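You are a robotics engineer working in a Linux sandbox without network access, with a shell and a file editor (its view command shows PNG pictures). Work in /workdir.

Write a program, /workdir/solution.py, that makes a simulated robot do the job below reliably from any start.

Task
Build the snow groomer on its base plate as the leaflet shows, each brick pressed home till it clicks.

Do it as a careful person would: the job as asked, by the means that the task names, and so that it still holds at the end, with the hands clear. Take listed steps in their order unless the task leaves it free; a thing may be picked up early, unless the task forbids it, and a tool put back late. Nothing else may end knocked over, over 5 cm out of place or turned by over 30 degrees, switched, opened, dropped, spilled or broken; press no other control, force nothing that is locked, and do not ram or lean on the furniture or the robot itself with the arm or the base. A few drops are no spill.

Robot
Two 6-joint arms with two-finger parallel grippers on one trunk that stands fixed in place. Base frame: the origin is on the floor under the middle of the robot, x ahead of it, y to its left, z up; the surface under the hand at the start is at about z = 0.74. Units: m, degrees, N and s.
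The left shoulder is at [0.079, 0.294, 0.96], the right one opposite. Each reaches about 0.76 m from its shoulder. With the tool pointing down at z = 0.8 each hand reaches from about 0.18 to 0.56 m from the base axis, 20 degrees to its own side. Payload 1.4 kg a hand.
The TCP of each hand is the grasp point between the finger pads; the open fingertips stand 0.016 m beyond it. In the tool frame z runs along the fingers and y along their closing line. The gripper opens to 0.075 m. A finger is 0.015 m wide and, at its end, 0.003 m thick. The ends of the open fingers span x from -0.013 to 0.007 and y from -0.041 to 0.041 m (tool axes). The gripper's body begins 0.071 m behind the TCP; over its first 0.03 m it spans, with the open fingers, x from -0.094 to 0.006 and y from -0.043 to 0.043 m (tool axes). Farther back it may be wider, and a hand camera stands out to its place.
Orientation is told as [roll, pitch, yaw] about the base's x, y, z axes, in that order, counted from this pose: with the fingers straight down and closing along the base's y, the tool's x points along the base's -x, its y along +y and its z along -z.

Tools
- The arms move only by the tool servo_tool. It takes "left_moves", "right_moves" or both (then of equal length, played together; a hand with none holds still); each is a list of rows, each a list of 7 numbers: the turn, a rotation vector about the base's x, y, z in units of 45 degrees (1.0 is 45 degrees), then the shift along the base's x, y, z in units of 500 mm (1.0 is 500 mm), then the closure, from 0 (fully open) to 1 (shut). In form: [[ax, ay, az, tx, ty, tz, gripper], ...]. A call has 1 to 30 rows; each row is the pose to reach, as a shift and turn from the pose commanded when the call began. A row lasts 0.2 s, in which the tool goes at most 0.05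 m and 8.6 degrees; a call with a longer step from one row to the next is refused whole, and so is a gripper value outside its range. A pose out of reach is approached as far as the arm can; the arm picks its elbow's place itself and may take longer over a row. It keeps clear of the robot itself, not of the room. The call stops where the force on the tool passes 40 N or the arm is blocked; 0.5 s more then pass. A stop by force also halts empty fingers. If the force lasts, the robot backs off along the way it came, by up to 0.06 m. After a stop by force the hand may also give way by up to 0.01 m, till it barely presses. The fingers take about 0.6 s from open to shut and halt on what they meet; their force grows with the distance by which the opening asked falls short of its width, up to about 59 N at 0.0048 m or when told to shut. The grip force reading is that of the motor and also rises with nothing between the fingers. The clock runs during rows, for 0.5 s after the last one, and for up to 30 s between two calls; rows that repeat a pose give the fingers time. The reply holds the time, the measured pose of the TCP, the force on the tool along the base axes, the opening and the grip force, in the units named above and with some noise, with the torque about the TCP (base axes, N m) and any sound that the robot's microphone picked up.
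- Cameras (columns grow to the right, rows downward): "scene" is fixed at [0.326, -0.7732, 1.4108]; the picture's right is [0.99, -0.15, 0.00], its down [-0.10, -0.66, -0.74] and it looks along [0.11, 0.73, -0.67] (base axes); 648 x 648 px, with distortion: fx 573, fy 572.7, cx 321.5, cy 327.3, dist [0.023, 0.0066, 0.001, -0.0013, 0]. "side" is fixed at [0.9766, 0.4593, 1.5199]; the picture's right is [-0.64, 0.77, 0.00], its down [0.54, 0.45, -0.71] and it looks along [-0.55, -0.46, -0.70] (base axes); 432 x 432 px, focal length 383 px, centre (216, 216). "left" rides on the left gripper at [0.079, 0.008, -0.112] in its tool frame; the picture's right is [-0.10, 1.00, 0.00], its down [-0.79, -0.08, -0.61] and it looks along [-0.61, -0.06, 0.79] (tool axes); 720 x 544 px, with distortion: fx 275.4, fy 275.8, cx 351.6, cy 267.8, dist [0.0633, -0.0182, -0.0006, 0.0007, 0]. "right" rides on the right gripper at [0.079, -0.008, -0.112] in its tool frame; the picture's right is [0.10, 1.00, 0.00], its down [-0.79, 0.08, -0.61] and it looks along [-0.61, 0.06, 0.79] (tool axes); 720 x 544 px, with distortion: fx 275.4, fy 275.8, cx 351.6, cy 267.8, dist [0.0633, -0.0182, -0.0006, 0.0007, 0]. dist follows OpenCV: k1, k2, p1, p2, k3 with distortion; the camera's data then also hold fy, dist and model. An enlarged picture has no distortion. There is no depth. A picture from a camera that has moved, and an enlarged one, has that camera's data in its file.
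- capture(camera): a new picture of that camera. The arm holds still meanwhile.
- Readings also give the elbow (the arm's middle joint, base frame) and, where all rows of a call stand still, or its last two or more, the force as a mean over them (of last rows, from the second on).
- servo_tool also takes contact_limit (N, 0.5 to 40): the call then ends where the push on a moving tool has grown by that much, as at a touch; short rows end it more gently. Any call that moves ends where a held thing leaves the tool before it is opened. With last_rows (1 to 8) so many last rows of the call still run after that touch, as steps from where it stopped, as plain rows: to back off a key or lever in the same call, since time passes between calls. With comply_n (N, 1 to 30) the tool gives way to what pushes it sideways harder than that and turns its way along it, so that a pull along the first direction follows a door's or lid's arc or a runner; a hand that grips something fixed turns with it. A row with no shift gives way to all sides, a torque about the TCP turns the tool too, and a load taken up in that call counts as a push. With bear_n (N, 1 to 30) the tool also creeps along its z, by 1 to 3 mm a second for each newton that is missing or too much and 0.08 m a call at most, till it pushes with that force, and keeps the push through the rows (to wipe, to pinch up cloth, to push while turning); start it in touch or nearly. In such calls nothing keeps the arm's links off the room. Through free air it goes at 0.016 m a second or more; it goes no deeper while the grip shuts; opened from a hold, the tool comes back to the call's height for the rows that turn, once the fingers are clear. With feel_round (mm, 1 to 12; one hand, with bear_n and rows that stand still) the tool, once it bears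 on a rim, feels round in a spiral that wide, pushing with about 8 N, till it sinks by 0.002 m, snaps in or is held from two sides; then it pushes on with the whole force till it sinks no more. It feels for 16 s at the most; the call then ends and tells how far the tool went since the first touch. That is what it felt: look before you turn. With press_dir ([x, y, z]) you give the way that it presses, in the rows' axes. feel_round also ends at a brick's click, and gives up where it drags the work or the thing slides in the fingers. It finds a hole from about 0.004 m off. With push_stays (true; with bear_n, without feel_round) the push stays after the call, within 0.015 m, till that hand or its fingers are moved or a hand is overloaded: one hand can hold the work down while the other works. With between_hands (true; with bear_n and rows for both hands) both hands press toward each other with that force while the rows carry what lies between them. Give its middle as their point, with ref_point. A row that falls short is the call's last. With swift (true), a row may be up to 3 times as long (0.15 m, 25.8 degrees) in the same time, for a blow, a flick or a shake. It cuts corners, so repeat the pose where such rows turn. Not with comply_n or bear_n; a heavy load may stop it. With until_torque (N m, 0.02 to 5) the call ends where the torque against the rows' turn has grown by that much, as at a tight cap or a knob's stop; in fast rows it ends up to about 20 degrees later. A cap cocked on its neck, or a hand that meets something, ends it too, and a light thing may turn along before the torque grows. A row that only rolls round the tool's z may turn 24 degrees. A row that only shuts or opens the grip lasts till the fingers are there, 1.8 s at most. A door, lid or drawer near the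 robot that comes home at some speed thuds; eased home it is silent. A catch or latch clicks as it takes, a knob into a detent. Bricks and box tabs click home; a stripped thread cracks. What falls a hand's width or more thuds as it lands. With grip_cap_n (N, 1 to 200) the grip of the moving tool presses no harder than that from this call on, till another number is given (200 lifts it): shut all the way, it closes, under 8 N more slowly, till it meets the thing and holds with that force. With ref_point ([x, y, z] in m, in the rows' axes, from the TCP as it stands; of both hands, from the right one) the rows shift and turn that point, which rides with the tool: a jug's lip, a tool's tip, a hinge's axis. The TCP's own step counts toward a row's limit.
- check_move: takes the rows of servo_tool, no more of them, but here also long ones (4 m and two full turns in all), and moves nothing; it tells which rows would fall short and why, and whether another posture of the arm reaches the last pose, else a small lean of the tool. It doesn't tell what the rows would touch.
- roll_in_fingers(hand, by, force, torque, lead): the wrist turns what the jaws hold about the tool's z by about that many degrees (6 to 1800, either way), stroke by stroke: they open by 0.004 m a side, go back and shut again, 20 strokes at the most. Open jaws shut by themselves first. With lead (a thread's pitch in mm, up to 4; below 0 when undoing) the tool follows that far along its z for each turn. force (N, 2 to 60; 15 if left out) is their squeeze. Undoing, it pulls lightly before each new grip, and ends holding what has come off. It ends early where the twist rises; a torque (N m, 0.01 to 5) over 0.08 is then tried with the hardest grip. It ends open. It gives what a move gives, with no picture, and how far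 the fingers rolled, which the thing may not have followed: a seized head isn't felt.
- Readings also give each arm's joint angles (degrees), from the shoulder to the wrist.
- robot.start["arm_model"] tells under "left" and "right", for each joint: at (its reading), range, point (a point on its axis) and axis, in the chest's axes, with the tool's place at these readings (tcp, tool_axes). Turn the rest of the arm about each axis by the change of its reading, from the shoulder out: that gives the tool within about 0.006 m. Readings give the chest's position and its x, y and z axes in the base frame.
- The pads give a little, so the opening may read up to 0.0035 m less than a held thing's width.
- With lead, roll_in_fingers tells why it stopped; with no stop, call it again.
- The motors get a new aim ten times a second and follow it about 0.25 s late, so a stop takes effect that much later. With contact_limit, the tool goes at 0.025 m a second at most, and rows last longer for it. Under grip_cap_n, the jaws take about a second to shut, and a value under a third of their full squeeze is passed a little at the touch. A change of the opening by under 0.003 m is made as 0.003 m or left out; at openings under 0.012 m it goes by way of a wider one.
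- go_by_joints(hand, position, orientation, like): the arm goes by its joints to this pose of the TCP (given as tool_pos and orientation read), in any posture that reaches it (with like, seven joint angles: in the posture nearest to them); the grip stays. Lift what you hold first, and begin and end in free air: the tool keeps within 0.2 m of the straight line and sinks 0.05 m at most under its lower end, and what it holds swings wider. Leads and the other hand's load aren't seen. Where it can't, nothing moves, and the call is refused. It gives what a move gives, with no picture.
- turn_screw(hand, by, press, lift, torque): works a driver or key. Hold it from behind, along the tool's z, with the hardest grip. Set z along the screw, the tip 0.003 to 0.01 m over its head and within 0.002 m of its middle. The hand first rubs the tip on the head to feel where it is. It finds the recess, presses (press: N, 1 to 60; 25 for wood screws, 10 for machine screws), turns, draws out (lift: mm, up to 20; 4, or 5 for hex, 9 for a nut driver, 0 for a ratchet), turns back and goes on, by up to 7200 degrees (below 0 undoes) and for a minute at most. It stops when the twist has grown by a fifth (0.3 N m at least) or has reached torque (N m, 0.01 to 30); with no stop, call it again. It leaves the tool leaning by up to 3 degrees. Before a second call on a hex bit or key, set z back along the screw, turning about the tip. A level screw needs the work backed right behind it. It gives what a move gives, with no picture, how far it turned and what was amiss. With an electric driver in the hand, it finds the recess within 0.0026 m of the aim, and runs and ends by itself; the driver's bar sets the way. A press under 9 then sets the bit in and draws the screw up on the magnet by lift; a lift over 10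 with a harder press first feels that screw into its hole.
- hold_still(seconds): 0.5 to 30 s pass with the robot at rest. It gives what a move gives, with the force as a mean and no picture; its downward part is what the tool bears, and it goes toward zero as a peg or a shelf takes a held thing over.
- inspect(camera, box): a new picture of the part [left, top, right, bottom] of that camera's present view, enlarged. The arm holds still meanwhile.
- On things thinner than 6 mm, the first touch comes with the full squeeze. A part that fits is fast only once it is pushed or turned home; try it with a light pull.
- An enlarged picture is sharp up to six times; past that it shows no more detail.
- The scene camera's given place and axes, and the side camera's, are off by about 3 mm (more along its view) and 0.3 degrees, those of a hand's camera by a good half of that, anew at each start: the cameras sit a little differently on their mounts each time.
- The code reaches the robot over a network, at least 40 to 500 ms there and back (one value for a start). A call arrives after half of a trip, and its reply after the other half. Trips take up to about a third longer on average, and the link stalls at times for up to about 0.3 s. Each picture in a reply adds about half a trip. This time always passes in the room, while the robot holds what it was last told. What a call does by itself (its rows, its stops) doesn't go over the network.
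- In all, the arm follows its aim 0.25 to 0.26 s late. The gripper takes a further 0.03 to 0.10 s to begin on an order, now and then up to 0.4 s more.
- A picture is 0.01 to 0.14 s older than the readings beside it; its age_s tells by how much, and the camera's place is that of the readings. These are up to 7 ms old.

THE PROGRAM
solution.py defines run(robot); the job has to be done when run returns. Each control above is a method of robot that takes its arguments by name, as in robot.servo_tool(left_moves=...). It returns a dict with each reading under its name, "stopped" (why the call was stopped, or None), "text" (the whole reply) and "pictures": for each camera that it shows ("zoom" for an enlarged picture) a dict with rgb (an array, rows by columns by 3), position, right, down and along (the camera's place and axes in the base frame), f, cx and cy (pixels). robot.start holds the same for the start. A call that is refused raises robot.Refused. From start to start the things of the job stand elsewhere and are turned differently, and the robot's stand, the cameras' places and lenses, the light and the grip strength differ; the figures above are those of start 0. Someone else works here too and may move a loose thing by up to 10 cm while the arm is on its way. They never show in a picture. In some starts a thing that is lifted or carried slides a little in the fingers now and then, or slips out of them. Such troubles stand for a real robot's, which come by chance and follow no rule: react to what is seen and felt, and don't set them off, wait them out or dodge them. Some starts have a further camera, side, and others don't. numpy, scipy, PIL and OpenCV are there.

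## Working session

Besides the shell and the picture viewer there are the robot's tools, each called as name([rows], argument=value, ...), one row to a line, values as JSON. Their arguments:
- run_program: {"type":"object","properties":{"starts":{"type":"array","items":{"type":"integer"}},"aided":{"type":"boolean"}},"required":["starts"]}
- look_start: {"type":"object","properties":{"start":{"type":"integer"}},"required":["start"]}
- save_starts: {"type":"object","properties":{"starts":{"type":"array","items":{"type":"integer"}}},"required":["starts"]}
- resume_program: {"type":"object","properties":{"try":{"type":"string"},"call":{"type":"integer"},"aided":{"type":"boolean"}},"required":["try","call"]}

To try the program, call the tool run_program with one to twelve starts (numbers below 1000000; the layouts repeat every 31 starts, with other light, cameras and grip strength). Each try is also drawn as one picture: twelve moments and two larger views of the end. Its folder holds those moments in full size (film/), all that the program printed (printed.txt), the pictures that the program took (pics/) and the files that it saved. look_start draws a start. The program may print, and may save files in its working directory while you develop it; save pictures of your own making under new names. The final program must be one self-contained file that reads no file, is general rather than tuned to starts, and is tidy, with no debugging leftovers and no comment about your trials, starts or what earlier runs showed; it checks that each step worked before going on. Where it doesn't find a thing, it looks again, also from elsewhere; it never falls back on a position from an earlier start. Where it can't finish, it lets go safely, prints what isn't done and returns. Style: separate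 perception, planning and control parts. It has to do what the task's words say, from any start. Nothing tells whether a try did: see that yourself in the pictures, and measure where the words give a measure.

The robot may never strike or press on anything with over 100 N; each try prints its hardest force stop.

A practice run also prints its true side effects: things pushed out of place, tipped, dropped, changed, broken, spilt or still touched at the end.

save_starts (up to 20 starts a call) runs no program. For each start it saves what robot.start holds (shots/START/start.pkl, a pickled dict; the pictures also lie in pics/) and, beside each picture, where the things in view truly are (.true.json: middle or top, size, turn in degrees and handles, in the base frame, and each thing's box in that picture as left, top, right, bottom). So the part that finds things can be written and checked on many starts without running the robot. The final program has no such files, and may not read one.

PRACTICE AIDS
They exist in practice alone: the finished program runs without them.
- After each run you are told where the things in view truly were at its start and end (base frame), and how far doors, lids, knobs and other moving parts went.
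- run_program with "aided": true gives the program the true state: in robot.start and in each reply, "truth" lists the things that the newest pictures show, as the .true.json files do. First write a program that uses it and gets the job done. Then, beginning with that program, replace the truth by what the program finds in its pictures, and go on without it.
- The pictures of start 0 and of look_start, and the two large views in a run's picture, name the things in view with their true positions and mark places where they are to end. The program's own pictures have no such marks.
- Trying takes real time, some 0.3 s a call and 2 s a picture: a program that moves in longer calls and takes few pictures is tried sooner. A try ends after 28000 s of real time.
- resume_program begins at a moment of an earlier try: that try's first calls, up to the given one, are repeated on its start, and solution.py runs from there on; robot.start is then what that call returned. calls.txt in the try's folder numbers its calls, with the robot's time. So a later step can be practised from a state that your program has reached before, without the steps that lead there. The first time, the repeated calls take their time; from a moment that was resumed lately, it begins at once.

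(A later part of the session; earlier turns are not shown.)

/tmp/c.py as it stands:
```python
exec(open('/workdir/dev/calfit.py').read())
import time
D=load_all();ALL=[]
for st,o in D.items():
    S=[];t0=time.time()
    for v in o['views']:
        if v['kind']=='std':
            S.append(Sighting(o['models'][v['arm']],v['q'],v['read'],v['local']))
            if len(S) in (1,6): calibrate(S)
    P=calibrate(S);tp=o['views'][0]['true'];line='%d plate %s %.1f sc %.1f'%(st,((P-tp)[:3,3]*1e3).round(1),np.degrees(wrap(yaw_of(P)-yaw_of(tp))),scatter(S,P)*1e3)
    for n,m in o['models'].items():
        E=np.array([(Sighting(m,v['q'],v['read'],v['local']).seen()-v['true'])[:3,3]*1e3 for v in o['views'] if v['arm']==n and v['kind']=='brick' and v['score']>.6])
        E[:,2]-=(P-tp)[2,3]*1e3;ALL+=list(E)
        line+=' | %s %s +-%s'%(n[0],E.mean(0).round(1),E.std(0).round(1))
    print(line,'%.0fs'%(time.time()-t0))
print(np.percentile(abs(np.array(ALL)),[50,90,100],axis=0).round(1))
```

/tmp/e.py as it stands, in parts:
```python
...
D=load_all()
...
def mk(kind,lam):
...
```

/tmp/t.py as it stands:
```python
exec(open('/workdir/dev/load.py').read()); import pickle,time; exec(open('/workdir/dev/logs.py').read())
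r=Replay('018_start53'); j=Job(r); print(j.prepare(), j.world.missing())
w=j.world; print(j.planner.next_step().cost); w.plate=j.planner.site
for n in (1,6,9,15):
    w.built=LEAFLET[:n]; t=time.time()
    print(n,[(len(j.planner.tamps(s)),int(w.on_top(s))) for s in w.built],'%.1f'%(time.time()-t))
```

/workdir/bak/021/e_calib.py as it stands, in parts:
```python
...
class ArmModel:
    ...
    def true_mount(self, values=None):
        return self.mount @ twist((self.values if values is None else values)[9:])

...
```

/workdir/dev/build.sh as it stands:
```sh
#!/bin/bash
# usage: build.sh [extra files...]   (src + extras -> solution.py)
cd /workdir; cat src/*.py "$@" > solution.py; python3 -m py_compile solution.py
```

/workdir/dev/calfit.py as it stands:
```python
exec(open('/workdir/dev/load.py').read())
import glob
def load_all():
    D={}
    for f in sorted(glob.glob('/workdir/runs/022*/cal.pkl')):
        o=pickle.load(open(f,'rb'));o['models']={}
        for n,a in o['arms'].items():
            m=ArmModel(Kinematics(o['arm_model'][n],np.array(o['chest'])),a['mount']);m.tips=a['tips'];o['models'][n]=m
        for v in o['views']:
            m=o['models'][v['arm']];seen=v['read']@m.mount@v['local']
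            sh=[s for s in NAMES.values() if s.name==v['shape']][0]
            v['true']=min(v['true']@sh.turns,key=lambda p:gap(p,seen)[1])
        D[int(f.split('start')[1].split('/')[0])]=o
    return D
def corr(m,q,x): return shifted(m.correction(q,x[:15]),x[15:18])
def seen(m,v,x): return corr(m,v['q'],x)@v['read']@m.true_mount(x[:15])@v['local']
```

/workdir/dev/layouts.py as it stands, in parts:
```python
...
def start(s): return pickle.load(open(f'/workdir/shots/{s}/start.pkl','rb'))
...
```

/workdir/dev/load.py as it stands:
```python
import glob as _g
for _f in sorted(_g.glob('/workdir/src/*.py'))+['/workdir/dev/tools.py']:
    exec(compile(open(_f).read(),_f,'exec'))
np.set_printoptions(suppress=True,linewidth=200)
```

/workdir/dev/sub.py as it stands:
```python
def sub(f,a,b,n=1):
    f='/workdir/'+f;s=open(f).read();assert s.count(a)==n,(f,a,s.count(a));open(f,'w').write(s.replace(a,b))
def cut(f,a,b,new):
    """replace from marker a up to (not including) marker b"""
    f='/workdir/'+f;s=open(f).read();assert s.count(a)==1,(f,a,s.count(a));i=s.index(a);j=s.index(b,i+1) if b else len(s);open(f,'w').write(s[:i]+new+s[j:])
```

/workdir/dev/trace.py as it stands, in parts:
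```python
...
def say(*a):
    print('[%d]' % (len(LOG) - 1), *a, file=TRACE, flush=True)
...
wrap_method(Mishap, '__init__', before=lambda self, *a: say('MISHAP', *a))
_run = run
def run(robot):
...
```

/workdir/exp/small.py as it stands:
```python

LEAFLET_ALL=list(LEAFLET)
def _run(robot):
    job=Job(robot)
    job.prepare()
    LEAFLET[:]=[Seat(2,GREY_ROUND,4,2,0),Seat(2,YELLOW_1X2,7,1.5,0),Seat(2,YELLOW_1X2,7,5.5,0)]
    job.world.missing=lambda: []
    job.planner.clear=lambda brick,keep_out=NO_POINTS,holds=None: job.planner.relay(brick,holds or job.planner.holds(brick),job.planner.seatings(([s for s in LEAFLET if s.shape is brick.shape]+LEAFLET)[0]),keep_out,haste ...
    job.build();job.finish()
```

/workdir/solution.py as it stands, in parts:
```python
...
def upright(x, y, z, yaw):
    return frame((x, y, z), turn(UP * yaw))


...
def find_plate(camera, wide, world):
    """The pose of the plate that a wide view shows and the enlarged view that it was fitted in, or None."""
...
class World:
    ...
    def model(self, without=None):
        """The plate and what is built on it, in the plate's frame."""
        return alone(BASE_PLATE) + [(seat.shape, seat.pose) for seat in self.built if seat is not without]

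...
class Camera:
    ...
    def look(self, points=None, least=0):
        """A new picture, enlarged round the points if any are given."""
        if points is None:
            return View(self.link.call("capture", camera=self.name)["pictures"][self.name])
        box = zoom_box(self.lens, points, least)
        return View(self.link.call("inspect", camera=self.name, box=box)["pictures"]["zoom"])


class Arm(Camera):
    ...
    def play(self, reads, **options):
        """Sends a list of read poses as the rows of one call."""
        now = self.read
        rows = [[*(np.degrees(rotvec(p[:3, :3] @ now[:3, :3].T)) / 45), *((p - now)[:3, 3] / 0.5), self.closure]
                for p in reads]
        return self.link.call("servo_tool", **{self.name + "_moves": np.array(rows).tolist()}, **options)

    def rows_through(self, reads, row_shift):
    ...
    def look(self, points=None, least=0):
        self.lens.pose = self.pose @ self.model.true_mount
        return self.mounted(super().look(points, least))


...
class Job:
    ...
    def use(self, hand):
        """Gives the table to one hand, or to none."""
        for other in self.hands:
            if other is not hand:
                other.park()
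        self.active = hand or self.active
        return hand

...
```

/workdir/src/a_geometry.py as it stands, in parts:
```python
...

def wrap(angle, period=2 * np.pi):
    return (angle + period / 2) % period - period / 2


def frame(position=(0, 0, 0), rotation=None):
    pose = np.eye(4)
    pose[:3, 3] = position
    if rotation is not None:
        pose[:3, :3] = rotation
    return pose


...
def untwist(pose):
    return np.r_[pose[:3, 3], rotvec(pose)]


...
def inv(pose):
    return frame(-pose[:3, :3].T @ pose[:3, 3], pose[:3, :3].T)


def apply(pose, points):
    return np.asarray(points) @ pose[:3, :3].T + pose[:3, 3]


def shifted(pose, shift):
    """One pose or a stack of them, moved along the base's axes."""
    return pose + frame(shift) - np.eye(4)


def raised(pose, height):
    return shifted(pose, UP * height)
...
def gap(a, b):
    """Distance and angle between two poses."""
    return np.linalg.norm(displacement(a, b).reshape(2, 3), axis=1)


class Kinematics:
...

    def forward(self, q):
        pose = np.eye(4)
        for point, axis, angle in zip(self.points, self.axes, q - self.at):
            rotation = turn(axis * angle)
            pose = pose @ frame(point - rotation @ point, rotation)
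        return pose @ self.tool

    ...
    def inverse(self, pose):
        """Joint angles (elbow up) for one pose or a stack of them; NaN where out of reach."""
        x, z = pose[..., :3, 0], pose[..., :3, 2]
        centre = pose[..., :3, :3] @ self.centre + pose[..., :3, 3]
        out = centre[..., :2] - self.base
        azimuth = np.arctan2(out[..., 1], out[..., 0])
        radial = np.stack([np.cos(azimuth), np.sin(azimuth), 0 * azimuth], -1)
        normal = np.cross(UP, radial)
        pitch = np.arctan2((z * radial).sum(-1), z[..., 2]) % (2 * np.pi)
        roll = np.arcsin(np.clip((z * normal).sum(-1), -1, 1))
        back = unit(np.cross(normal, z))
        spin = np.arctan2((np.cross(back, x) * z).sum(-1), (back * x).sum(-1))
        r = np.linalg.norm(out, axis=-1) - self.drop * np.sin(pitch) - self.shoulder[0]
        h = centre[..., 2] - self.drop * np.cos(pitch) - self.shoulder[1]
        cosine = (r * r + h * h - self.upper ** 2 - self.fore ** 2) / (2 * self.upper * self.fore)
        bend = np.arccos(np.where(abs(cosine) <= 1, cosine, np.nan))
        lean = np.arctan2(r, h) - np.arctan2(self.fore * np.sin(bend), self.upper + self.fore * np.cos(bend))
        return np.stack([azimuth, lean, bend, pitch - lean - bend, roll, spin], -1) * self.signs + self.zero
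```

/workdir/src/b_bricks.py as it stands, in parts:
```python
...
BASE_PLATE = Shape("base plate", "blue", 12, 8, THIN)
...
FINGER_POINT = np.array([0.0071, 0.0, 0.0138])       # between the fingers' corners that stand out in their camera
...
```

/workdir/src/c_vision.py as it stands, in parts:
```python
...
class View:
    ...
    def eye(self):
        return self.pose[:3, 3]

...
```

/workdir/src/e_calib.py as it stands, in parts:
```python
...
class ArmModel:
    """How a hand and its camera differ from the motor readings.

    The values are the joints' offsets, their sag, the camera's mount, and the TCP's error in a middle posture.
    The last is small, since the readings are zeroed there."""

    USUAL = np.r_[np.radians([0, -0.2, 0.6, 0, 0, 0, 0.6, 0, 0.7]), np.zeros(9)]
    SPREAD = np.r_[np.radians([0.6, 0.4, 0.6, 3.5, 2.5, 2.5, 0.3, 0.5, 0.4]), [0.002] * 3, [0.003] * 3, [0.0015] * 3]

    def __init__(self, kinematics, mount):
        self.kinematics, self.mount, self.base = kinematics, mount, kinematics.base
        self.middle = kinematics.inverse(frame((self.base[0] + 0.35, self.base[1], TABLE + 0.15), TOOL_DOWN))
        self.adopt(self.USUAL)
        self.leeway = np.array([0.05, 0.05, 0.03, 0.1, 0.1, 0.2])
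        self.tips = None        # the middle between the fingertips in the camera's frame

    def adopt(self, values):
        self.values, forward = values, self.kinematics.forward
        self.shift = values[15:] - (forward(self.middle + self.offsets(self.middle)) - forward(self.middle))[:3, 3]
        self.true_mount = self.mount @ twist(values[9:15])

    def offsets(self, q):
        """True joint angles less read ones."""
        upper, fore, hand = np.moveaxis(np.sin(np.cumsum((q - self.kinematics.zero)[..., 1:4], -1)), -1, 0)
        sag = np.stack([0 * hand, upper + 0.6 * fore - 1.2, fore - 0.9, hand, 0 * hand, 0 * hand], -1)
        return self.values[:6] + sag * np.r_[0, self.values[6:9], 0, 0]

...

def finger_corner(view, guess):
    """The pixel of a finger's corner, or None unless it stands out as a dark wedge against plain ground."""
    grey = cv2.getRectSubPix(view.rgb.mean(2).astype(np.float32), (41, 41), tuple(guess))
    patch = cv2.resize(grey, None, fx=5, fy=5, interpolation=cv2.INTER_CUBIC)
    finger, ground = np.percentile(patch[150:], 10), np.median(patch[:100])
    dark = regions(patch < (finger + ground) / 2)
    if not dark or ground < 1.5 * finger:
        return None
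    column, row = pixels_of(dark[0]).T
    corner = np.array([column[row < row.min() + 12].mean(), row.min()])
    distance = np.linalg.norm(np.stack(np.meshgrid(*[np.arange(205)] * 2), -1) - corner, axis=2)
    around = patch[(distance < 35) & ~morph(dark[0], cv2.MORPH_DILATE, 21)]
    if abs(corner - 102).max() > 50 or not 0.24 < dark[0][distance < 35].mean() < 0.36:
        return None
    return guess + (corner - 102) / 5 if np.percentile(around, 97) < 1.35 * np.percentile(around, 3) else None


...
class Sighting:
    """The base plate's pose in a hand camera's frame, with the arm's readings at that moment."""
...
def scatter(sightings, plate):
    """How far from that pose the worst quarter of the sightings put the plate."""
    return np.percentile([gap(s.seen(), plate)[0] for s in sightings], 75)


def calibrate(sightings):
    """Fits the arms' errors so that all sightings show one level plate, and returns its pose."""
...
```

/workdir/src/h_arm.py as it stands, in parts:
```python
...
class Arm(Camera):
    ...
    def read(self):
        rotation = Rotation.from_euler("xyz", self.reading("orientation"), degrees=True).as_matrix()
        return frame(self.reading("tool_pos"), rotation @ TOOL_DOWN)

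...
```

```bash
cd /workdir; export OMP_NUM_THREADS=1; cat > /tmp/e2.py <<'E'
exec(open('/tmp/e.py').read().split('for st,n in')[0])
for st,o in D.items():
  for n in ('left','right'):
    m=o['models'][n];V=[v for v in o['views'] if v['arm']==n and v['score']>.6];line=''
    for kind,lam in (('shift',0),('J0',0),('J0',.02),('J0',.03),('J0',.045)):
        fwd=mk(kind,lam)
        def err(v): return untwist(inv(v['true'])@fwd(m,v)@inv(m.kinematics.forward(v['q']))@v['read']@m.true_mount@v['local'])
        def res(x):
            m.adopt(x);t=[(x-m.USUAL)/m.SPREAD/np.r_[[1]*15,3,3,3]]
            for v in V: t.append(err(v)/(np.r_[[.001]*3,.004,.004,.008] if v['kind']!='brick' else np.r_[[.001]*3,.03,.03,.03]))
            if m.tips is not None: t.append((apply(m.true_mount,m.tips)-FINGER_POINT)/.0002)
            return np.concatenate(t)
        r=least_squares(res,m.values if kind!='shift' else m.USUAL,x_scale=.003,loss='soft_l1',f_scale=2,max_nfev=12)
        m.adopt(r.x)
        line+=' | %s %.3f: %.0f'%(kind,lam,r.cost)
        if kind=='shift':
            line+=' s %s minbend %.0f'%((m.shift*1e3).round(),min(np.degrees(v['q'][2])-13.7 for v in V))
            if abs(m.shift[0])<.012: break
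    print(st,n,line,flush=True)
E
python3 /tmp/e2.py
```

```text
1 left  | shift 0.000: 45 s [ 5. -0.  2.] minbend 31
1 right  | shift 0.000: 35 s [-14.  -2.   1.] minbend 24 | J0 0.000: 33 | J0 0.020: 34 | J0 0.030: 39 | J0 0.045: 51
10 left  | shift 0.000: 61 s [18. -4.  2.] minbend 30 | J0 0.000: 63 | J0 0.020: 63 | J0 0.030: 64 | J0 0.045: 70
10 right  | shift 0.000: 37 s [-6.  4.  1.] minbend 21
13 left  | shift 0.000: 27 s [3. 1. 1.] minbend 38
13 right  | shift 0.000: 27 s [-6.  1.  2.] minbend 22
16 left  | shift 0.000: 56 s [-12.  -3.   3.] minbend 28 | J0 0.000: 51 | J0 0.020: 53 | J0 0.030: 56 | J0 0.045: 64
16 right  | shift 0.000: 19 s [ 1. -5.  2.] minbend 31
19 left  | shift 0.000: 40 s [10.  3.  6.] minbend 24
19 right  | shift 0.000: 51 s [5. 5. 2.] minbend 53
28 left  | shift 0.000: 57 s [3. 4. 2.] minbend 22
28 right  | shift 0.000: 26 s [-9. -2.  1.] minbend 38
4 left  | shift 0.000: 30 s [11. -0.  2.] minbend 29
4 right  | shift 0.000: 24 s [19.  4. -2.] minbend 39 | J0 0.000: 32 | J0 0.020: 33 | J0 0.030: 34 | J0 0.045: 39
7 left  | shift 0.000: 34 s [ 8. -1.  1.] minbend 39
7 right  | shift 0.000: 29 s [-4. -3.  1.] minbend 34
70 left  | shift 0.000: 48 s [ 9. -2.  4.] minbend 24
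70 right  | shift 0.000: 181 s [41. -5.  7.] minbend 40 | J0 0.000: 57 | J0 0.020: 54 | J0 0.030: 55 | J0 0.045: 68
85 left  | shift 0.000: 34 s [ 9.  3. -0.] minbend 31
85 right  | shift 0.000: 58 s [-6.  6. -2.] minbend 36
86 left  | shift 0.000: 30 s [ 2. -4.  1.] minbend 21
86 right  | shift 0.000: 95 s [-16.  -1.  -8.] minbend 36 | J0 0.000: 47 | J0 0.020: 47 | J0 0.030: 48 | J0 0.045: 53
91 left  | shift 0.000: 109 s [5. 2. 1.] minbend 38
91 right  | shift 0.000: 69 s [6. 2. 2.] minbend 31
```

```bash
cd /workdir; cat exp/cal2.py; cat dev/moves.py; python3 dev/moves.py 023_start70 56 70
```

```text
import json
NAMES={'light blue base plate':BASE_PLATE,'yellow two-by-four sloped brick':YELLOW_SLOPE,'grey two-by-four brick':GREY_2X4,'black two-by-two sloped brick':BLACK_SLOPE,'black two-by-four brick':BLACK_2X4,'red two-by-six brick':RED_2X6,'yellow one-by-two brick':YELLOW_1X2,'white two-by-four brick':WHITE_2X4,'red two-by-four sloped brick':RED_SLOPE,'red two-by-four building plate':RED_PLATE,'orange round brick':ORANGE_ROUND,'grey round brick':GREY_ROUND}
def true_pose(t):
    s=NAMES[t['name']]
    yaw=np.radians(t['yaw'])+(0 if s.form=='slope' or s is BASE_PLATE else np.pi/2)
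    return s,upright(*t['centre'][:2],t['foot_top_z'][0],yaw)
def _run(robot):
    job=Job(robot);W=job.world;S=[];OUT=dict(fixed={},arms={},views=[],arm_model=robot.start['arm_model'],chest=robot.start['chest position'])
    th=robot.start['truth'];th=th['things'] if isinstance(th,dict) else th
    T=[true_pose(t) for t in th if t['name'] in NAMES];TP=[p for s,p in T if s is BASE_PLATE][0];OUT['plate']=TP;OUT['things']=[(s.name,p) for s,p in T]
    for cam in job.fixed:
        f=find_plate(cam,cam.lens,W)
        OUT['fixed'][cam.name]=f and (f[0],f[1].pose)
        say(cam.name,f and fmt(inv(TP)@f[0]))
    for h in job.hands:
        job.use(h);wides=[];inward=-np.sign(h.model.base[1])
        def sight(pose,kind):
            h.go(pose,.06);wides.append(h.look());f=find_plate(h,wides[-1],W)
            if f:
                S.append(Sighting(h.model,f[1].q,f[1].read,inv(f[1].pose)@f[0]))
                OUT['views'].append(dict(arm=h.name,kind=kind,q=f[1].q,read=f[1].read,local=S[-1].plate,shape='base plate',true=TP,score=match(f[1],W.model(),f[0])))
                if kind=='std': W.plate=calibrate(S);W.table=W.plate[2,3]
            return f
        if not any(sight(stance(h.model,inward*az,r,.3,25),'std') for az,r in ((0,.22),(20,.3),(35,.36),(-15,.36))): continue
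        std=calibration_poses(h.model,W.plate,5)
        for p in std: sight(p,'std')
        h.model.tips=find_fingertips(wides,h.model.mount,h.opening)
        OUT['arms'][h.name]=dict(mount=h.model.mount,tips=h.model.tips)
        W.plate=calibrate(S);say('plate',fmt(inv(TP)@W.plate))
        for p in calibration_poses(h.model,W.plate,10):
            if not any(gap(p,o).max()<.02 for o in std): sight(p,'more')
        W.plate=calibrate(S);say('plate more',fmt(inv(TP)@W.plate))
        mine=sorted([(s,p) for s,p in T if s is not BASE_PLATE and s.form!='round' and np.linalg.norm(p[:2,3]-h.model.base)<.72 and p[1,3]*h.model.base[1]>-.12],key=lambda x:np.arctan2(*(x[1][:2,3]-h.model.base)[::-1]))
        rng=np.random.default_rng(1)
        for k in sorted(rng.permutation(len(mine))[:6]):
            s,p=mine[k];d=p[:2,3]-h.model.base;r=np.linalg.norm(d);az=np.degrees(np.arctan2(d[1],d[0]))
            for tilt in (0,10,20,30,40,50):
                g=frame(p[:3,3]+UP*.075,tool_rotation(np.radians(az+(rng.uniform(-80,80) if tilt<20 else 0)),np.radians(tilt)))
                if h.model.margin(g)>8: break
            else: g=stance(h.model,az,min(r-.05,.58),.08,45)
            h.go(g,.04)
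            v=h.look(apply(p,box_points((-.075,-.075,0),(.075,.075,.02))),200)
            pose,sc=search(v,alone(s),p,[.036,.036,0,0,0,.1],np.array([.02,.02,.01,.03,.03,.2]),step=.002)
            pose=refine([v],alone(s),pose,FREE);sc=match(v,alone(s),pose)
            say(s,'%.2f'%sc,fmt(inv(p)@pose))
            OUT['views'].append(dict(arm=h.name,kind='brick',q=v.q,read=v.read,local=inv(v.pose)@pose,shape=s.name,true=p,score=sc))
        pickle.dump(OUT,open('cal.pkl','wb'))
    job.use(None)
exec(open('/workdir/dev/load.py').read()); import pickle; exec(open('/workdir/dev/logs.py').read())
def show(run,a,b):
    L=load_log(run);S=L[0][2];prev={}
    for i,(n,k,r) in enumerate(L):
        if n!='servo_tool': continue
        h='left' if 'left_moves' in k else 'right'
        T=read_pose(r,h);base=np.array([.06,.3 if h=='left' else -.3]);e=unit(np.r_[T[:2,3]-base,0]);t=np.cross(UP,e);B=np.array([e,t,UP])
        row=np.array(k[h+'_moves'][-1]);F=B@r[h+'_contact_force'];M=B@r[h+'_wrist_torque']
        if a<=i<=b and h in prev:
            d=B@(T-prev[h])[:3,3]*1e3;w=np.degrees(B@rotvec(T@inv(prev[h])))
            print(i,'bear%-3s'%k.get('bear_n','') if 'bear_n' in k else 'grip   ' if abs(row[6]-prev[h+'g'])>.01 else '       ','cmd',*('%5.1f'%x for x in B@row[3:6]*500),*('%4.1f'%x for x in B@row[:2+1]*45),'| went',*('%5.1f'%x for x in d),*('%4.1f'%x for x in w),'| F',*('%5.1f'%x for x in F),*('%5.2f'%x for x in M),str(r.get('heard',''))[:20])
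        prev[h]=T;prev[h+'g']=row[6]
import sys
for j in range(1,len(sys.argv),3): show(sys.argv[j],int(sys.argv[j+1]),int(sys.argv[j+2]));print()
57         cmd  47.2  97.4 -61.1  2.2  6.3 24.6 | went  47.0  98.3 -61.5  2.5  6.2 24.7 | F   0.4  -0.2   0.5  0.00  0.05  0.03 
58 grip    cmd 448.1 198.8 -201.5  2.2 -9.6 14.8 | went 446.7 198.7 -198.9  2.0 -9.5 15.1 | F  -6.7  -0.3   0.3  0.00  0.00  0.04 
60         cmd   8.7   3.9 -15.8 -0.0  0.6 -0.6 | went  11.1   3.2 -13.4  0.1 -0.4 -0.8 | F  -7.2  -0.4   0.8 -0.01 -0.05 -0.02 
62         cmd   2.0   3.5  -2.6 -0.2  1.0  0.5 | went   4.5   3.6  -0.9 -0.1  0.8  0.2 | F  -7.1  -0.4   1.9  0.04 -0.01  0.02 
64         cmd -400.3 -95.0 278.1 -6.6  1.6  9.4 | went -22.0  -1.3   8.4 -0.1  5.1 -0.0 | F  -7.5  -0.8  -2.6  0.01  0.04 -0.04 
65         cmd -378.5 -93.1 269.7 -6.0 -3.5  9.7 | went -12.6   0.9   1.4  0.0  2.6  0.1 | F  -7.1  -0.3  -1.9  0.04  0.04  0.01 
66         cmd -365.9 -94.3 268.3 -5.8 -6.0  9.7 | went -17.3  -0.4   0.4  0.1  4.3  0.0 | F  -2.2  -0.5  -3.2 -0.00  0.04  0.00 
67         cmd -276.0 -232.6 267.9 -0.7 -11.7  9.9 | went -275.4 -231.5 275.9 -0.1 -12.9  9.5 | F   0.1   0.8   2.0 -0.02  0.08 -0.03 
70         cmd  -0.6  -1.1  -8.0 -0.7  1.1  0.3 | went   0.4  -1.2  -9.6 -0.3  1.1  0.3 | F  -0.1  -0.1   1.5  0.00  0.01 -0.02 
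```

```bash
cd /workdir; cat > exp/stretch.py <<'E'
import json
def _run(robot):
    job=Job(robot);W=job.world;OUT=[]
    th=robot.start['truth'];th=th['things'] if isinstance(th,dict) else th
    t=[t for t in th if 'base plate' in t['name']][0];TP=upright(*t['centre'][:2],t['foot_top_z'][0],np.radians(t['yaw']));W.plate=TP
    h=job.use(job.hands[0]);K=h.model.kinematics
    d=TP[:2,3]-h.model.base;az=np.arctan2(d[1],d[0])
    for q3 in (95,75,62,54,47,41,36,32,29,26,23,29,41,62):
        b=np.radians(q3)-K.zero[2];lean=np.radians(72)-b/2
        q=K.zero+np.array([az,lean,b,np.radians(180)-lean-b+np.radians(-2),0,0]);q[3]=min(q[3],np.radians(80))
        r=h.play(h.rows_through([K.forward(q)],.03)[:30])
        h.play([h.read])
        f=find_plate(h,h.look(),W)
        say(q3,np.degrees(h.q).round(1),h.force,r['stopped'],bool(f))
        if f: OUT.append(dict(q=f[1].q,read=f[1].read,local=inv(f[1].pose)@f[0],true=TP,cmd=q,mount=h.model.mount))
    pickle.dump(OUT,open('stretch.pkl','wb'))
E
dev/build.sh dev/trace.py; cat dev/trace.py | sed 's/^_run = run$//' > /tmp/t.py; cat src/*.py dev/trace.py exp/stretch.py > solution.py; python3 -m py_compile solution.py; tail -3 exp/small.py
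```

```text
    job.world.missing=lambda: []
    job.planner.clear=lambda brick,keep_out=NO_POINTS,holds=None: job.planner.relay(brick,holds or job.planner.holds(brick),job.planner.seatings(([s for s in LEAFLET if s.shape is brick.shape]+LEAFLET)[0]),keep_out,haste=.3)
    job.build();job.finish()
```

run_program(starts=[86,1,70,4], aided=true)

```text
start 86: the program ran to its end; ended at 49 s after 56 calls; force stops 0; side effects: none; picture: runs/024_start86/film.png
truly, at the start (base frame, m): light blue base plate middle [0.594, -0.045, 0.745], turned -24.0 degrees; yellow two-by-four sloped brick middle [0.768, -0.321, 0.752], turned -123.0 degrees; grey two-by-four brick middle [0.446, 0.242, 0.752], turned -102.0 degrees; black two-by-two sloped brick middle [0.501, -0.258, 0.752], turned -58.0 degrees; black two-by-two sloped brick middle [0.563, -0.177, 0.752], turned 180.0 degrees; black two-by-four brick middle [0.637, -0.258, 0.752], turned 49.0 degrees; black two-by-four brick middle [0.398, 0.107, 0.752], turned -99.0 degrees; red two-by-six brick middle [0.69, 0.315, 0.752], turned -140.0 degrees; yellow one-by-two brick middle [0.481, 0.086, 0.752], turned -158.0 degrees; yellow one-by-two brick middle [0.657, 0.221, 0.752], turned 120.0 degrees; red two-by-six brick middle [0.426, -0.043, 0.752], turned -62.0 degrees; white two-by-four brick middle [0.506, 0.209, 0.752], turned -93.0 degrees; red two-by-four sloped brick middle [0.469, -0.192, 0.752], turned -88.0 degrees; red two-by-four building plate middle [0.437, -0.444, 0.745], turned 14.0 degrees; orange round brick middle [0.538, 0.331, 0.752], turned -60.0 degrees; grey round brick middle [0.41, 0.357, 0.752], turned 41.0 degrees
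truly, at the end (base frame, m): light blue base plate middle [0.594, -0.045, 0.745], turned -24.0 degrees; yellow two-by-four sloped brick middle [0.768, -0.321, 0.752], turned -123.0 degrees; grey two-by-four brick middle [0.446, 0.242, 0.752], turned -102.0 degrees; black two-by-two sloped brick middle [0.501, -0.258, 0.752], turned -58.0 degrees; black two-by-two sloped brick middle [0.563, -0.177, 0.752], turned 180.0 degrees; black two-by-four brick middle [0.637, -0.258, 0.752], turned 49.0 degrees; black two-by-four brick middle [0.398, 0.107, 0.752], turned -99.0 degrees; red two-by-six brick middle [0.69, 0.315, 0.752], turned -140.0 degrees; yellow one-by-two brick middle [0.481, 0.086, 0.752], turned -158.0 degrees; yellow one-by-two brick middle [0.657, 0.221, 0.752], turned 120.0 degrees; red two-by-six brick middle [0.426, -0.043, 0.752], turned -62.0 degrees; white two-by-four brick middle [0.506, 0.209, 0.752], turned -93.0 degrees; red two-by-four sloped brick middle [0.469, -0.192, 0.752], turned -88.0 degrees; red two-by-four building plate middle [0.437, -0.444, 0.745], turned 14.0 degrees; orange round brick middle [0.538, 0.331, 0.752], turned -60.0 degrees; grey round brick middle [0.41, 0.357, 0.752], turned 41.0 degrees

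start 1: the program ran to its end; ended at 65 s after 57 calls; force stops 0; side effects: none; picture: runs/024_start1/film.png
truly, at the start (base frame, m): light blue base plate middle [0.447, -0.015, 0.745], turned 5.0 degrees; yellow two-by-four sloped brick middle [0.556, -0.213, 0.752], turned -1.0 degrees; grey two-by-four brick middle [0.538, 0.189, 0.752], turned -146.0 degrees; black two-by-two sloped brick middle [0.408, -0.467, 0.752], turned 164.0 degrees; black two-by-two sloped brick middle [0.386, -0.274, 0.752], turned -128.0 degrees; black two-by-four brick middle [0.623, -0.385, 0.752], turned -131.0 degrees; black two-by-four brick middle [0.433, 0.214, 0.752], turned -95.0 degrees; red two-by-six brick middle [0.493, 0.464, 0.752], turned -130.0 degrees; yellow one-by-two brick middle [0.533, -0.123, 0.752], turned -160.0 degrees; yellow one-by-two brick middle [0.729, 0.257, 0.752], turned -78.0 degrees; red two-by-six brick middle [0.409, -0.197, 0.752], turned -153.0 degrees; white two-by-four brick middle [0.615, 0.097, 0.752], turned 60.0 degrees; red two-by-four sloped brick middle [0.655, -0.147, 0.752], turned -23.0 degrees; red two-by-four building plate middle [0.623, -0.509, 0.745], turned 99.0 degrees; orange round brick middle [0.514, 0.095, 0.752], turned 9.0 degrees; grey round brick middle [0.374, 0.092, 0.752], turned 125.0 degrees
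truly, at the end (base frame, m): light blue base plate middle [0.447, -0.015, 0.745], turned 5.0 degrees; yellow two-by-four sloped brick middle [0.556, -0.213, 0.752], turned -1.0 degrees; grey two-by-four brick middle [0.538, 0.189, 0.752], turned -146.0 degrees; black two-by-two sloped brick middle [0.408, -0.467, 0.752], turned 164.0 degrees; black two-by-two sloped brick middle [0.386, -0.274, 0.752], turned -128.0 degrees; black two-by-four brick middle [0.623, -0.385, 0.752], turned -131.0 degrees; black two-by-four brick middle [0.433, 0.214, 0.752], turned -95.0 degrees; red two-by-six brick middle [0.493, 0.464, 0.752], turned -130.0 degrees; yellow one-by-two brick middle [0.533, -0.123, 0.752], turned -160.0 degrees; yellow one-by-two brick middle [0.729, 0.257, 0.752], turned -78.0 degrees; red two-by-six brick middle [0.409, -0.197, 0.752], turned -153.0 degrees; white two-by-four brick middle [0.615, 0.097, 0.752], turned 60.0 degrees; red two-by-four sloped brick middle [0.655, -0.147, 0.752], turned -23.0 degrees; red two-by-four building plate middle [0.623, -0.509, 0.745], turned 99.0 degrees; orange round brick middle [0.514, 0.095, 0.752], turned 9.0 degrees; grey round brick middle [0.374, 0.092, 0.752], turned 125.0 degrees

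start 70: the program ran to its end; ended at 72 s after 55 calls; force stops 0; side effects: none; picture: runs/024_start70/film.png
truly, at the start (base frame, m): light blue base plate middle [0.596, -0.054, 0.745], turned -100.0 degrees; yellow two-by-four sloped brick middle [0.425, 0.142, 0.752], turned 99.0 degrees; grey two-by-four brick middle [0.579, 0.157, 0.752], turned 48.0 degrees; black two-by-two sloped brick middle [0.614, -0.318, 0.752], turned -79.0 degrees; black two-by-two sloped brick middle [0.372, -0.055, 0.752], turned 126.0 degrees; black two-by-four brick middle [0.408, -0.388, 0.752], turned 59.0 degrees; black two-by-four brick middle [0.446, -0.068, 0.752], turned -62.0 degrees; red two-by-six brick middle [0.414, 0.343, 0.752], turned 76.0 degrees; yellow one-by-two brick middle [0.657, 0.314, 0.752], turned 106.0 degrees; yellow one-by-two brick middle [0.371, 0.239, 0.752], turned -126.0 degrees; red two-by-six brick middle [0.577, -0.209, 0.752], turned 180.0 degrees; white two-by-four brick middle [0.399, 0.031, 0.752], turned -168.0 degrees; red two-by-four sloped brick middle [0.551, -0.504, 0.752], turned 29.0 degrees; red two-by-four building plate middle [0.528, -0.355, 0.745], turned -66.0 degrees; orange round brick middle [0.493, 0.223, 0.752], turned 169.0 degrees; grey round brick middle [0.372, 0.187, 0.752], turned 170.0 degrees
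truly, at the end (base frame, m): light blue base plate middle [0.596, -0.054, 0.745], turned -100.0 degrees; yellow two-by-four sloped brick middle [0.425, 0.142, 0.752], turned 99.0 degrees; grey two-by-four brick middle [0.579, 0.157, 0.752], turned 48.0 degrees; black two-by-two sloped brick middle [0.614, -0.318, 0.752], turned -79.0 degrees; black two-by-two sloped brick middle [0.372, -0.055, 0.752], turned 126.0 degrees; black two-by-four brick middle [0.408, -0.388, 0.752], turned 59.0 degrees; black two-by-four brick middle [0.446, -0.068, 0.752], turned -62.0 degrees; red two-by-six brick middle [0.414, 0.343, 0.752], turned 76.0 degrees; yellow one-by-two brick middle [0.657, 0.314, 0.752], turned 106.0 degrees; yellow one-by-two brick middle [0.371, 0.239, 0.752], turned -126.0 degrees; red two-by-six brick middle [0.577, -0.209, 0.752], turned 180.0 degrees; white two-by-four brick middle [0.399, 0.031, 0.752], turned -168.0 degrees; red two-by-four sloped brick middle [0.551, -0.504, 0.752], turned 29.0 degrees; red two-by-four building plate middle [0.528, -0.355, 0.745], turned -66.0 degrees; orange round brick middle [0.493, 0.223, 0.752], turned 169.0 degrees; grey round brick middle [0.372, 0.187, 0.752], turned 170.0 degrees

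start 4: the program ran to its end; ended at 77 s after 57 calls; force stops 2, the hardest at 40 N; side effects: none; picture: runs/024_start4/film.png
truly, at the start (base frame, m): light blue base plate middle [0.527, -0.096, 0.745], turned 92.0 degrees; yellow two-by-four sloped brick middle [0.495, -0.268, 0.752], turned 83.0 degrees; grey two-by-four brick middle [0.526, 0.09, 0.752], turned -121.0 degrees; black two-by-two sloped brick middle [0.647, -0.402, 0.752], turned -50.0 degrees; black two-by-two sloped brick middle [0.581, -0.453, 0.752], turned 104.0 degrees; black two-by-four brick middle [0.498, -0.402, 0.752], turned 167.0 degrees; black two-by-four brick middle [0.402, -0.02, 0.752], turned -169.0 degrees; red two-by-six brick middle [0.601, 0.359, 0.752], turned -36.0 degrees; yellow one-by-two brick middle [0.677, -0.024, 0.752], turned 180.0 degrees; yellow one-by-two brick middle [0.454, 0.092, 0.752], turned -64.0 degrees; red two-by-six brick middle [0.639, -0.303, 0.752], turned -143.0 degrees; white two-by-four brick middle [0.424, 0.32, 0.752], turned 142.0 degrees; red two-by-four sloped brick middle [0.481, -0.554, 0.752], turned -117.0 degrees; red two-by-four building plate middle [0.373, -0.142, 0.745], turned 90.0 degrees; orange round brick middle [0.374, 0.046, 0.752], turned 122.0 degrees; grey round brick middle [0.517, 0.193, 0.752], turned -179.0 degrees
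truly, at the end (base frame, m): light blue base plate middle [0.527, -0.096, 0.745], turned 92.0 degrees; yellow two-by-four sloped brick middle [0.495, -0.268, 0.752], turned 83.0 degrees; grey two-by-four brick middle [0.526, 0.09, 0.752], turned -121.0 degrees; black two-by-two sloped brick middle [0.647, -0.402, 0.752], turned -50.0 degrees; black two-by-two sloped brick middle [0.581, -0.453, 0.752], turned 104.0 degrees; black two-by-four brick middle [0.498, -0.402, 0.752], turned 167.0 degrees; black two-by-four brick middle [0.402, -0.02, 0.752], turned -169.0 degrees; red two-by-six brick middle [0.601, 0.359, 0.752], turned -36.0 degrees; yellow one-by-two brick middle [0.677, -0.024, 0.752], turned 180.0 degrees; yellow one-by-two brick middle [0.454, 0.092, 0.752], turned -64.0 degrees; red two-by-six brick middle [0.639, -0.303, 0.752], turned -143.0 degrees; white two-by-four brick middle [0.424, 0.32, 0.752], turned 142.0 degrees; red two-by-four sloped brick middle [0.481, -0.554, 0.752], turned -117.0 degrees; red two-by-four building plate middle [0.373, -0.142, 0.745], turned 90.0 degrees; orange round brick middle [0.374, 0.046, 0.752], turned 122.0 degrees; grey round brick middle [0.517, 0.193, 0.752], turned -179.0 degrees
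```

```bash
cd /workdir; export OMP_NUM_THREADS=1; cat > /tmp/s.py <<'E'
exec(open('/workdir/dev/calfit.py').read())
D=load_all()
for st in (86,1,70,4):
    O=pickle.load(open('runs/024_start%d/stretch.pkl'%st,'rb'));o=D[st];m=o['models']['right'];K=m.kinematics
    S=[Sighting(o['models'][v['arm']],v['q'],v['read'],v['local']) for v in o['views'] if v['kind']=='std']
    calibrate(S);print(st,'shift',(m.shift*1e3).round(1),np.degrees(m.values[:9]).round(1))
    for v in O:
        TP=min(v['true']@BASE_PLATE.turns,key=lambda p:gap(p,v['read']@m.mount@v['local'])[1])
        tool=TP@inv(v['local'])@inv(m.true_mount);qt=K.inverse(tool)
        out=np.r_[np.cos(v['q'][0]),np.sin(v['q'][0]),0]
        w=lambda T:(T[:3,:3]@K.centre+T[:3,3])
        e=(tool-m.forward(v['q']))[:3,3]*1e3
        print('  cmd %.1f read %.1f true %.1f'%tuple(np.degrees([v['cmd'][2],v['q'][2],qt[2]])),'err radial %.1f z %.1f'%(e@out,e[2]),'dq',np.degrees(qt-v['q']).round(1))
E
python3 /tmp/s.py; cut -c1-150 runs/024_start4/trace.txt | grep -v model
```

```text
86 shift [-18.6   0.8   1.1] [-0.1 -0.1  0.1 -4.4  0.4  1.2  0.9 -0.1  0.4]
  cmd 23.0 read 23.9 true 56.2 err radial -16.2 z -3.0 dq [  1.  -16.6  32.3 -20.2   0.7   1.6]
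  cmd 29.0 read 28.8 true 54.3 err radial -10.3 z -0.3 dq [  1.  -13.4  25.5 -16.8   0.6   1.7]
1 shift [-12.1  -2.4   1.8] [-0.2 -0.1  0.3 -3.3 -1.   1.4  0.6 -0.   0.4]
  cmd 62.0 read 62.5 true 68.8 err radial -1.5 z 0.8 dq [ 0.6 -3.7  6.3 -5.6 -0.5  2.8]
  cmd 54.0 read 54.5 true 61.9 err radial -1.8 z 0.4 dq [ 0.5 -4.2  7.4 -6.3 -0.5  2.8]
  cmd 47.0 read 44.9 true 54.4 err radial -2.3 z 0.6 dq [ 0.6 -5.2  9.5 -7.4 -0.5  2.8]
  cmd 41.0 read 41.2 true 51.9 err radial -3.0 z 0.1 dq [ 0.6 -5.7 10.7 -8.  -0.5  2.8]
  cmd 36.0 read 36.2 true 49.1 err radial -3.5 z 0.5 dq [ 0.7 -6.9 12.9 -9.1 -0.5  2.7]
  cmd 32.0 read 32.9 true 47.7 err radial -4.3 z 0.3 dq [  0.6  -7.8  14.8 -10.1  -0.5   2.7]
  cmd 29.0 read 29.6 true 46.8 err radial -5.2 z -0.4 dq [  0.5  -8.9  17.2 -11.3  -0.4   2.7]
  cmd 26.0 read 24.2 true 46.9 err radial -8.4 z -2.0 dq [  0.5 -11.5  22.7 -14.1  -0.5   2.7]
  cmd 23.0 read 19.2 true 46.6 err radial -9.8 z -2.0 dq [  0.6 -13.8  27.4 -16.4  -0.3   2.7]
  cmd 29.0 read 28.9 true 46.9 err radial -6.0 z -0.5 dq [  0.5  -9.3  18.  -11.7  -0.4   2.7]
  cmd 41.0 read 41.6 true 52.3 err radial -2.5 z 0.2 dq [ 0.6 -5.7 10.7 -8.1 -0.5  2.8]
70 shift [45.4 -6.6 -5.6] [-0.   0.   1.7  9.  -2.6 -1.6  0.6 -0.2  0.6]
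4 shift [16.4  5.6 -3. ] [-0.  -0.1  0.2  3.7  1.9  0.5  0.5  0.1  1. ]
  cmd 62.0 read 62.3 true 54.8 err radial -1.5 z 0.7 dq [-0.1  4.5 -7.5  6.7  2.2  0.5]
  cmd 54.0 read 54.0 true 45.1 err radial -2.3 z 0.4 dq [-0.1  5.2 -8.9  7.5  2.2  0.5]
  cmd 47.0 read 47.0 true 36.4 err radial -3.0 z 0.6 dq [ -0.2   6.  -10.6   8.4   2.2   0.5]
  cmd 41.0 read 41.8 true 29.2 err radial -3.6 z 0.6 dq [ -0.2   6.9 -12.6   9.3   2.2   0.5]
  cmd 36.0 read 34.3 true 16.2 err radial -5.0 z -0.2 dq [ -0.    9.6 -18.1  12.    2.3   0.5]
  cmd 32.0 read 30.7 true nan err radial -6.9 z -1.1 dq [-0.   nan  nan  nan  2.3  0.5]
  cmd 29.0 read 30.7 true nan err radial -6.8 z -2.0 dq [-0.   nan  nan  nan  2.4  0.5]
  cmd 26.0 read 25.8 true 24.7 err radial -20.5 z -3.4 dq [-0.   1.5 -1.1  5.2  2.2  0.5]
  cmd 41.0 read 42.1 true 30.2 err radial -5.6 z -1.4 dq [ -0.1   6.9 -11.9   9.3   2.3   0.5]
[5] 95 [23.7 31.5 94.5 51.9 89.9  0.2] [-2.1 -1.   0.3] None False
[9] 75 [23.5 41.3 75.3 61.1 89.9 -0.1] [-3.3 -1.3  0.6] None False
[13] 62 [23.6 47.8 62.3 67.7 90.   0. ] [-4.5 -2.2 -0.4] None True
[17] 54 [23.6 51.6 54.  72.2 90.   0. ] [-4.9 -1.9 -0.8] None True
[21] 47 [23.7 55.4 47.  75.5 90.   0. ] [-4.5 -1.6 -0.4] None True
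[25] 41 [23.8 58.  41.8 78.2 90.   0. ] [-4.  -2.7 -1.2] None True
[29] 36 [23.6 61.6 34.3 79.2 90.1  0.1] [-5.8 -3.7 -0.7] None True
[33] 32 [23.6 63.5 30.7 77.8 90.1  0.1] [-5.4 -2.7 -2.1] None True
[37] 29 [23.6 63.9 30.7 78.  90.   0.1] [ 2.5  0.8 -1.1] None True
[39]       ~ {} the force on the tool passed its limit at 40 N (the readings are from after the stop)
[41] 26 [23.6 67.1 25.8 72.4 90.2  0.1] [4.8 2.4 0.1] None True
[45] 23 [23.7 66.4 25.2 74.5 90.1  0.1] [-8.1 -4.  -4.4] None False
[46]       ~ {} the force on the tool passed its limit at 40 N (the readings are from after the stop)
[49] 29 [23.6 67.7 25.8 73.3 90.1  0.1] [2.7 1.5 0.3] stopped in row 2 (right hand): the force on the tool passed its limit at 40 N (the readings are 
[53] 41 [23.7 57.9 42.1 78.9 90.   0.1] [6.2 2.4 0.3] None True
[57] 62 [23.5 47.9 62.1 68.  89.9  0.1] [ 3.9  2.2 -0.3] None False
[57] END cpu 16 MB 348
```

```bash
cd /workdir; export OMP_NUM_THREADS=1
python3 - <<'E'
exec(open('/workdir/dev/sub.py').read())
f='src/a_geometry.py'
sub(f,'''    """One pose or a stack of them, moved along the base's axes."""
    return pose + frame(shift) - np.eye(4)
''','''    """One pose or a stack of them, moved along the base's axes."""
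    moved = np.array(pose, float)
    moved[..., :3, 3] += shift
    return moved
''')
sub(f,'''def wrap(angle''','''def outward(azimuth):
    return np.stack([np.cos(azimuth), np.sin(azimuth), 0 * azimuth], -1)


def wrap(angle''')
sub(f,'''        radial = np.stack([np.cos(azimuth), np.sin(azimuth), 0 * azimuth], -1)
''','''        radial = outward(azimuth)
''')
f='src/e_calib.py'
cut(f,'    def forward(self, q):','def finger_corner','''    def shift_at(self, azimuth, bend):
        """It is the joints that make the shift, so it differs toward a stretched elbow."""
        out, link, half = outward(azimuth), self.kinematics.upper, np.maximum(bend, self.STRAIGHT) / 2
        along = out @ self.shift
        made = 2 * link * (np.cos(half - along / (2 * link * np.sin(half))) - np.cos(half))
        return self.shift + out * (made - along)[..., None]

    def forward(self, q):
        """The true pose of the tool at these readings."""
        q = q + self.offsets(q)
        azimuth, _, bend = (q - self.kinematics.zero)[:3]
        return shifted(self.kinematics.forward(q), self.shift_at(azimuth, bend))

    def correction(self, q):
        """Takes the read tool pose at these joint angles to the true one."""
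        return self.forward(q) @ inv(self.kinematics.forward(q))

    def solve(self, pose):
        """For a true pose or a stack of them: the readings, the true joint angles and the bend left in the elbow."""
        kinematics = self.kinematics
        true = kinematics.inverse(pose)
        azimuth, _, bend = np.moveaxis((true - kinematics.zero)[..., :3], -1, 0)
        left = np.sqrt(np.maximum(bend ** 2 + 8 * (outward(azimuth) @ self.shift) / kinematics.upper, 0))
        q = kinematics.inverse(shifted(pose, -self.shift_at(azimuth, (bend + left) / 2)))
        return q - self.offsets(q - self.offsets(q)), true, np.minimum(bend, left)

    def joints(self, pose):
        """The readings that go with a true pose or a stack of them; NaN where out of reach."""
        return self.solve(pose)[0]

    def margin(self, pose):
        """How far, in degrees, the pose is from a joint's end or a stretched elbow."""
        read, true, bend = self.solve(pose)
        room = np.minimum(np.minimum(read, true) - self.kinematics.low, self.kinematics.high - np.maximum(read, true))
        return np.nan_to_num(np.degrees(np.minimum(room.min(-1), bend - self.STRAIGHT)), nan=-90.0)


''')
sub(f,'''[0.003] * 3, [0.0015] * 3]
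''','''[0.003] * 3, [0.0015] * 3]
    STRAIGHT = np.radians(12)       # the least bend of the elbow
''')
E
cat > /tmp/k.py <<'E'
exec(open('/workdir/dev/calfit.py').read())
D=load_all();rng=np.random.default_rng(0)
for st in (86,1,70,4):
    O=pickle.load(open('runs/024_start%d/stretch.pkl'%st,'rb'));o=D[st];m=o['models']['right'];K=m.kinematics
    S=[Sighting(o['models'][v['arm']],v['q'],v['read'],v['local']) for v in o['views'] if v['kind']=='std']
    P=calibrate(S);print(st,'shift',(m.shift*1e3).round(1),np.degrees(m.values[:9]).round(1),'scatter %.1f'%(scatter(S,P)*1e3))
    l=[]
    for v in O:
        TP=min(v['true']@BASE_PLATE.turns,key=lambda p:gap(p,v['read']@m.mount@v['local'])[1])
        tool=TP@inv(v['local'])@inv(m.true_mount)
        l.append('%.0f:%.1f(m%.0f)'%(np.degrees(v['q'][2]),(tool-m.forward(v['q']))[:3,3]@outward(v['q'][0])*1e3,m.margin(m.forward(v['q']))))
    print('  ',*l)
    E=[]
    for k in range(1500):
        q=K.zero+np.radians([rng.uniform(-40,60),rng.uniform(20,80),rng.uniform(15,110),rng.uniform(20,85),rng.uniform(-30,30),rng.uniform(-100,100)])
        T=m.forward(q);mg=m.margin(T)
        if mg>0:
            r=inv(m.correction(m.joints(T)))@T;E.append((mg,gap(r,K.forward(q))[0]*1e3))
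    E=np.array(E)
    print('   inconsistency',[np.percentile(E[(E[:,0]>a)&(E[:,0]<=b),1],[50,95,100]).round(2).tolist() for a,b in ((0,4),(4,12),(12,90))])
E
python3 /tmp/k.py; python3 /tmp/c.py
```

```text
86 shift [-18.7   1.    1.3] [-0.1 -0.1  0.1 -4.5  0.4  1.2  0.9 -0.1  0.4] scatter 1.8
   24:6.6(m8) 29:4.1(m-3)
   inconsistency [[0.09, 0.23, 10.21], [0.03, 0.11, 0.15], [0.0, 0.01, 0.07]]
1 shift [-12.1  -2.4   1.9] [-0.2 -0.1  0.3 -3.3 -1.   1.4  0.6 -0.   0.5] scatter 2.0
   63:-1.0(m21) 54:-0.9(m16) 45:-0.8(m10) 41:-1.1(m5) 36:-0.6(m-4) 33:-0.2(m-12) 30:0.7(m-12) 24:2.2(m-5) 19:0.9(m-12) 29:0.4(m-12) 42:-0.6(m5)
   inconsistency [[0.03, 0.08, 0.09], [0.01, 0.04, 0.06], [0.0, 0.01, 0.03]]
70 shift [44.2 -7.3  0.2] [ 0.2  0.4  2.4  7.6 -2.4 -1.1  0.5  0.2  0.8] scatter 3.7
  
   inconsistency [[0.52, 18.2, 20.28], [0.12, 23.27, 32.21], [0.04, 0.91, 70.57]]
4 shift [16.2  5.7 -2.8] [-0.1 -0.1  0.2  3.7  1.9  0.5  0.4  0.1  1. ] scatter 1.2
   62:-0.0(m13) 54:-0.1(m8) 47:0.1(m4) 42:0.8(m0) 34:3.4(m-5) 31:5.5(m-1) 31:5.6(m-2) 26:3.7(m11) 42:-1.2(m-1)
   inconsistency [[0.79, 8.2, 10.58], [0.07, 1.89, 8.77], [0.0, 0.01, 0.19]]
1 plate [1.5 0.2 0.6] 0.5 sc 2.0 | r [-0.3  0.9 -2.9] +-[0.8 0.7 1.1] | l [ 0.1 -0.9 -1. ] +-[1.1 1.4 1.9] 2s
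10 plate [ 1.4  0.3 -0.4] 0.4 sc 2.6 | r [-0.   0.  -2.7] +-[1.3 0.9 1.3] | l [ 1.8 -1.2  0.6] +-[2.1 2.  2.7] 2s
13 plate [ 0.6 -0.4 -0.6] 0.1 sc 1.9 | r [ 0.8 -0.6 -0.2] +-[1.9 1.6 1.3] | l [ 0.6 -0.6 -0.5] +-[2.  0.3 1.5] 2s
16 plate [ 0.8 -0.  -0.9] -0.0 sc 2.4 | r [ 0.4  0.6 -0.6] +-[0.4 0.5 1. ] | l [-0.7 -2.2 -1.2] +-[0.4 1.2 1.1] 3s
19 plate [ 0.1  0.1 -0.5] 0.2 sc 1.6 | r [0.5 1.  0.2] +-[1.3 0.7 0.9] | l [-0.7 -1.7  0.3] +-[0.8 1.3 1.7] 3s
28 plate [ 0.5 -1.  -0.1] 0.2 sc 2.0 | r [-0.9  0.3 -1.3] +-[0.8 0.9 0.9] | l [ 0.7 -1.1  0.9] +-[1.2 1.7 2.7] 3s
4 plate [-0.   0.1 -0.7] -0.1 sc 1.2 | r [-0.3 -0.1  0.4] +-[1.6 2.3 1.6] | l [ 1.6 -1.   1.1] +-[1.3 1.4 1.8] 3s
7 plate [ 1.1 -0.5 -0.3] 0.1 sc 1.3 | r [ 0.2  0.4 -0.7] +-[0.8 0.7 1.6] | l [ 1.4 -1.  -0.4] +-[1.3 1.8 2. ] 3s
70 plate [ 0.  -1.3 -1.4] -0.2 sc 2.2 | r [-1.   1.5 -2.6] +-[1.8 1.  1.3] | l [ 0.1 -1.4 -0.4] +-[0.8 1.9 1.7] 3s
85 plate [ 0.9 -0.6 -0.2] -0.3 sc 2.0 | r [-1.7 -0.8 -1.5] +-[0.9 1.2 1.2] | l [ 0.7 -1.3  0.7] +-[1.2 0.8 2.2] 2s
86 plate [ 1.3 -1.  -0.2] -0.6 sc 1.8 | r [-0.1 -0.3 -2.4] +-[1.8 0.7 1.6] | l [ 1.6 -0.1 -0.7] +-[1.6 1.  1.1] 3s
91 plate [ 0.1 -0.5 -0.1] -0.6 sc 2.6 | r [-0.  -0.3 -1. ] +-[1.3 1.7 1.6] | l [-0.1 -0.1  0.2] +-[1.1 2.6 2.9] 3s
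[[1.  1.2 1.6]
 [2.7 2.9 3.6]
 [4.1 4.1 5.3]]
```

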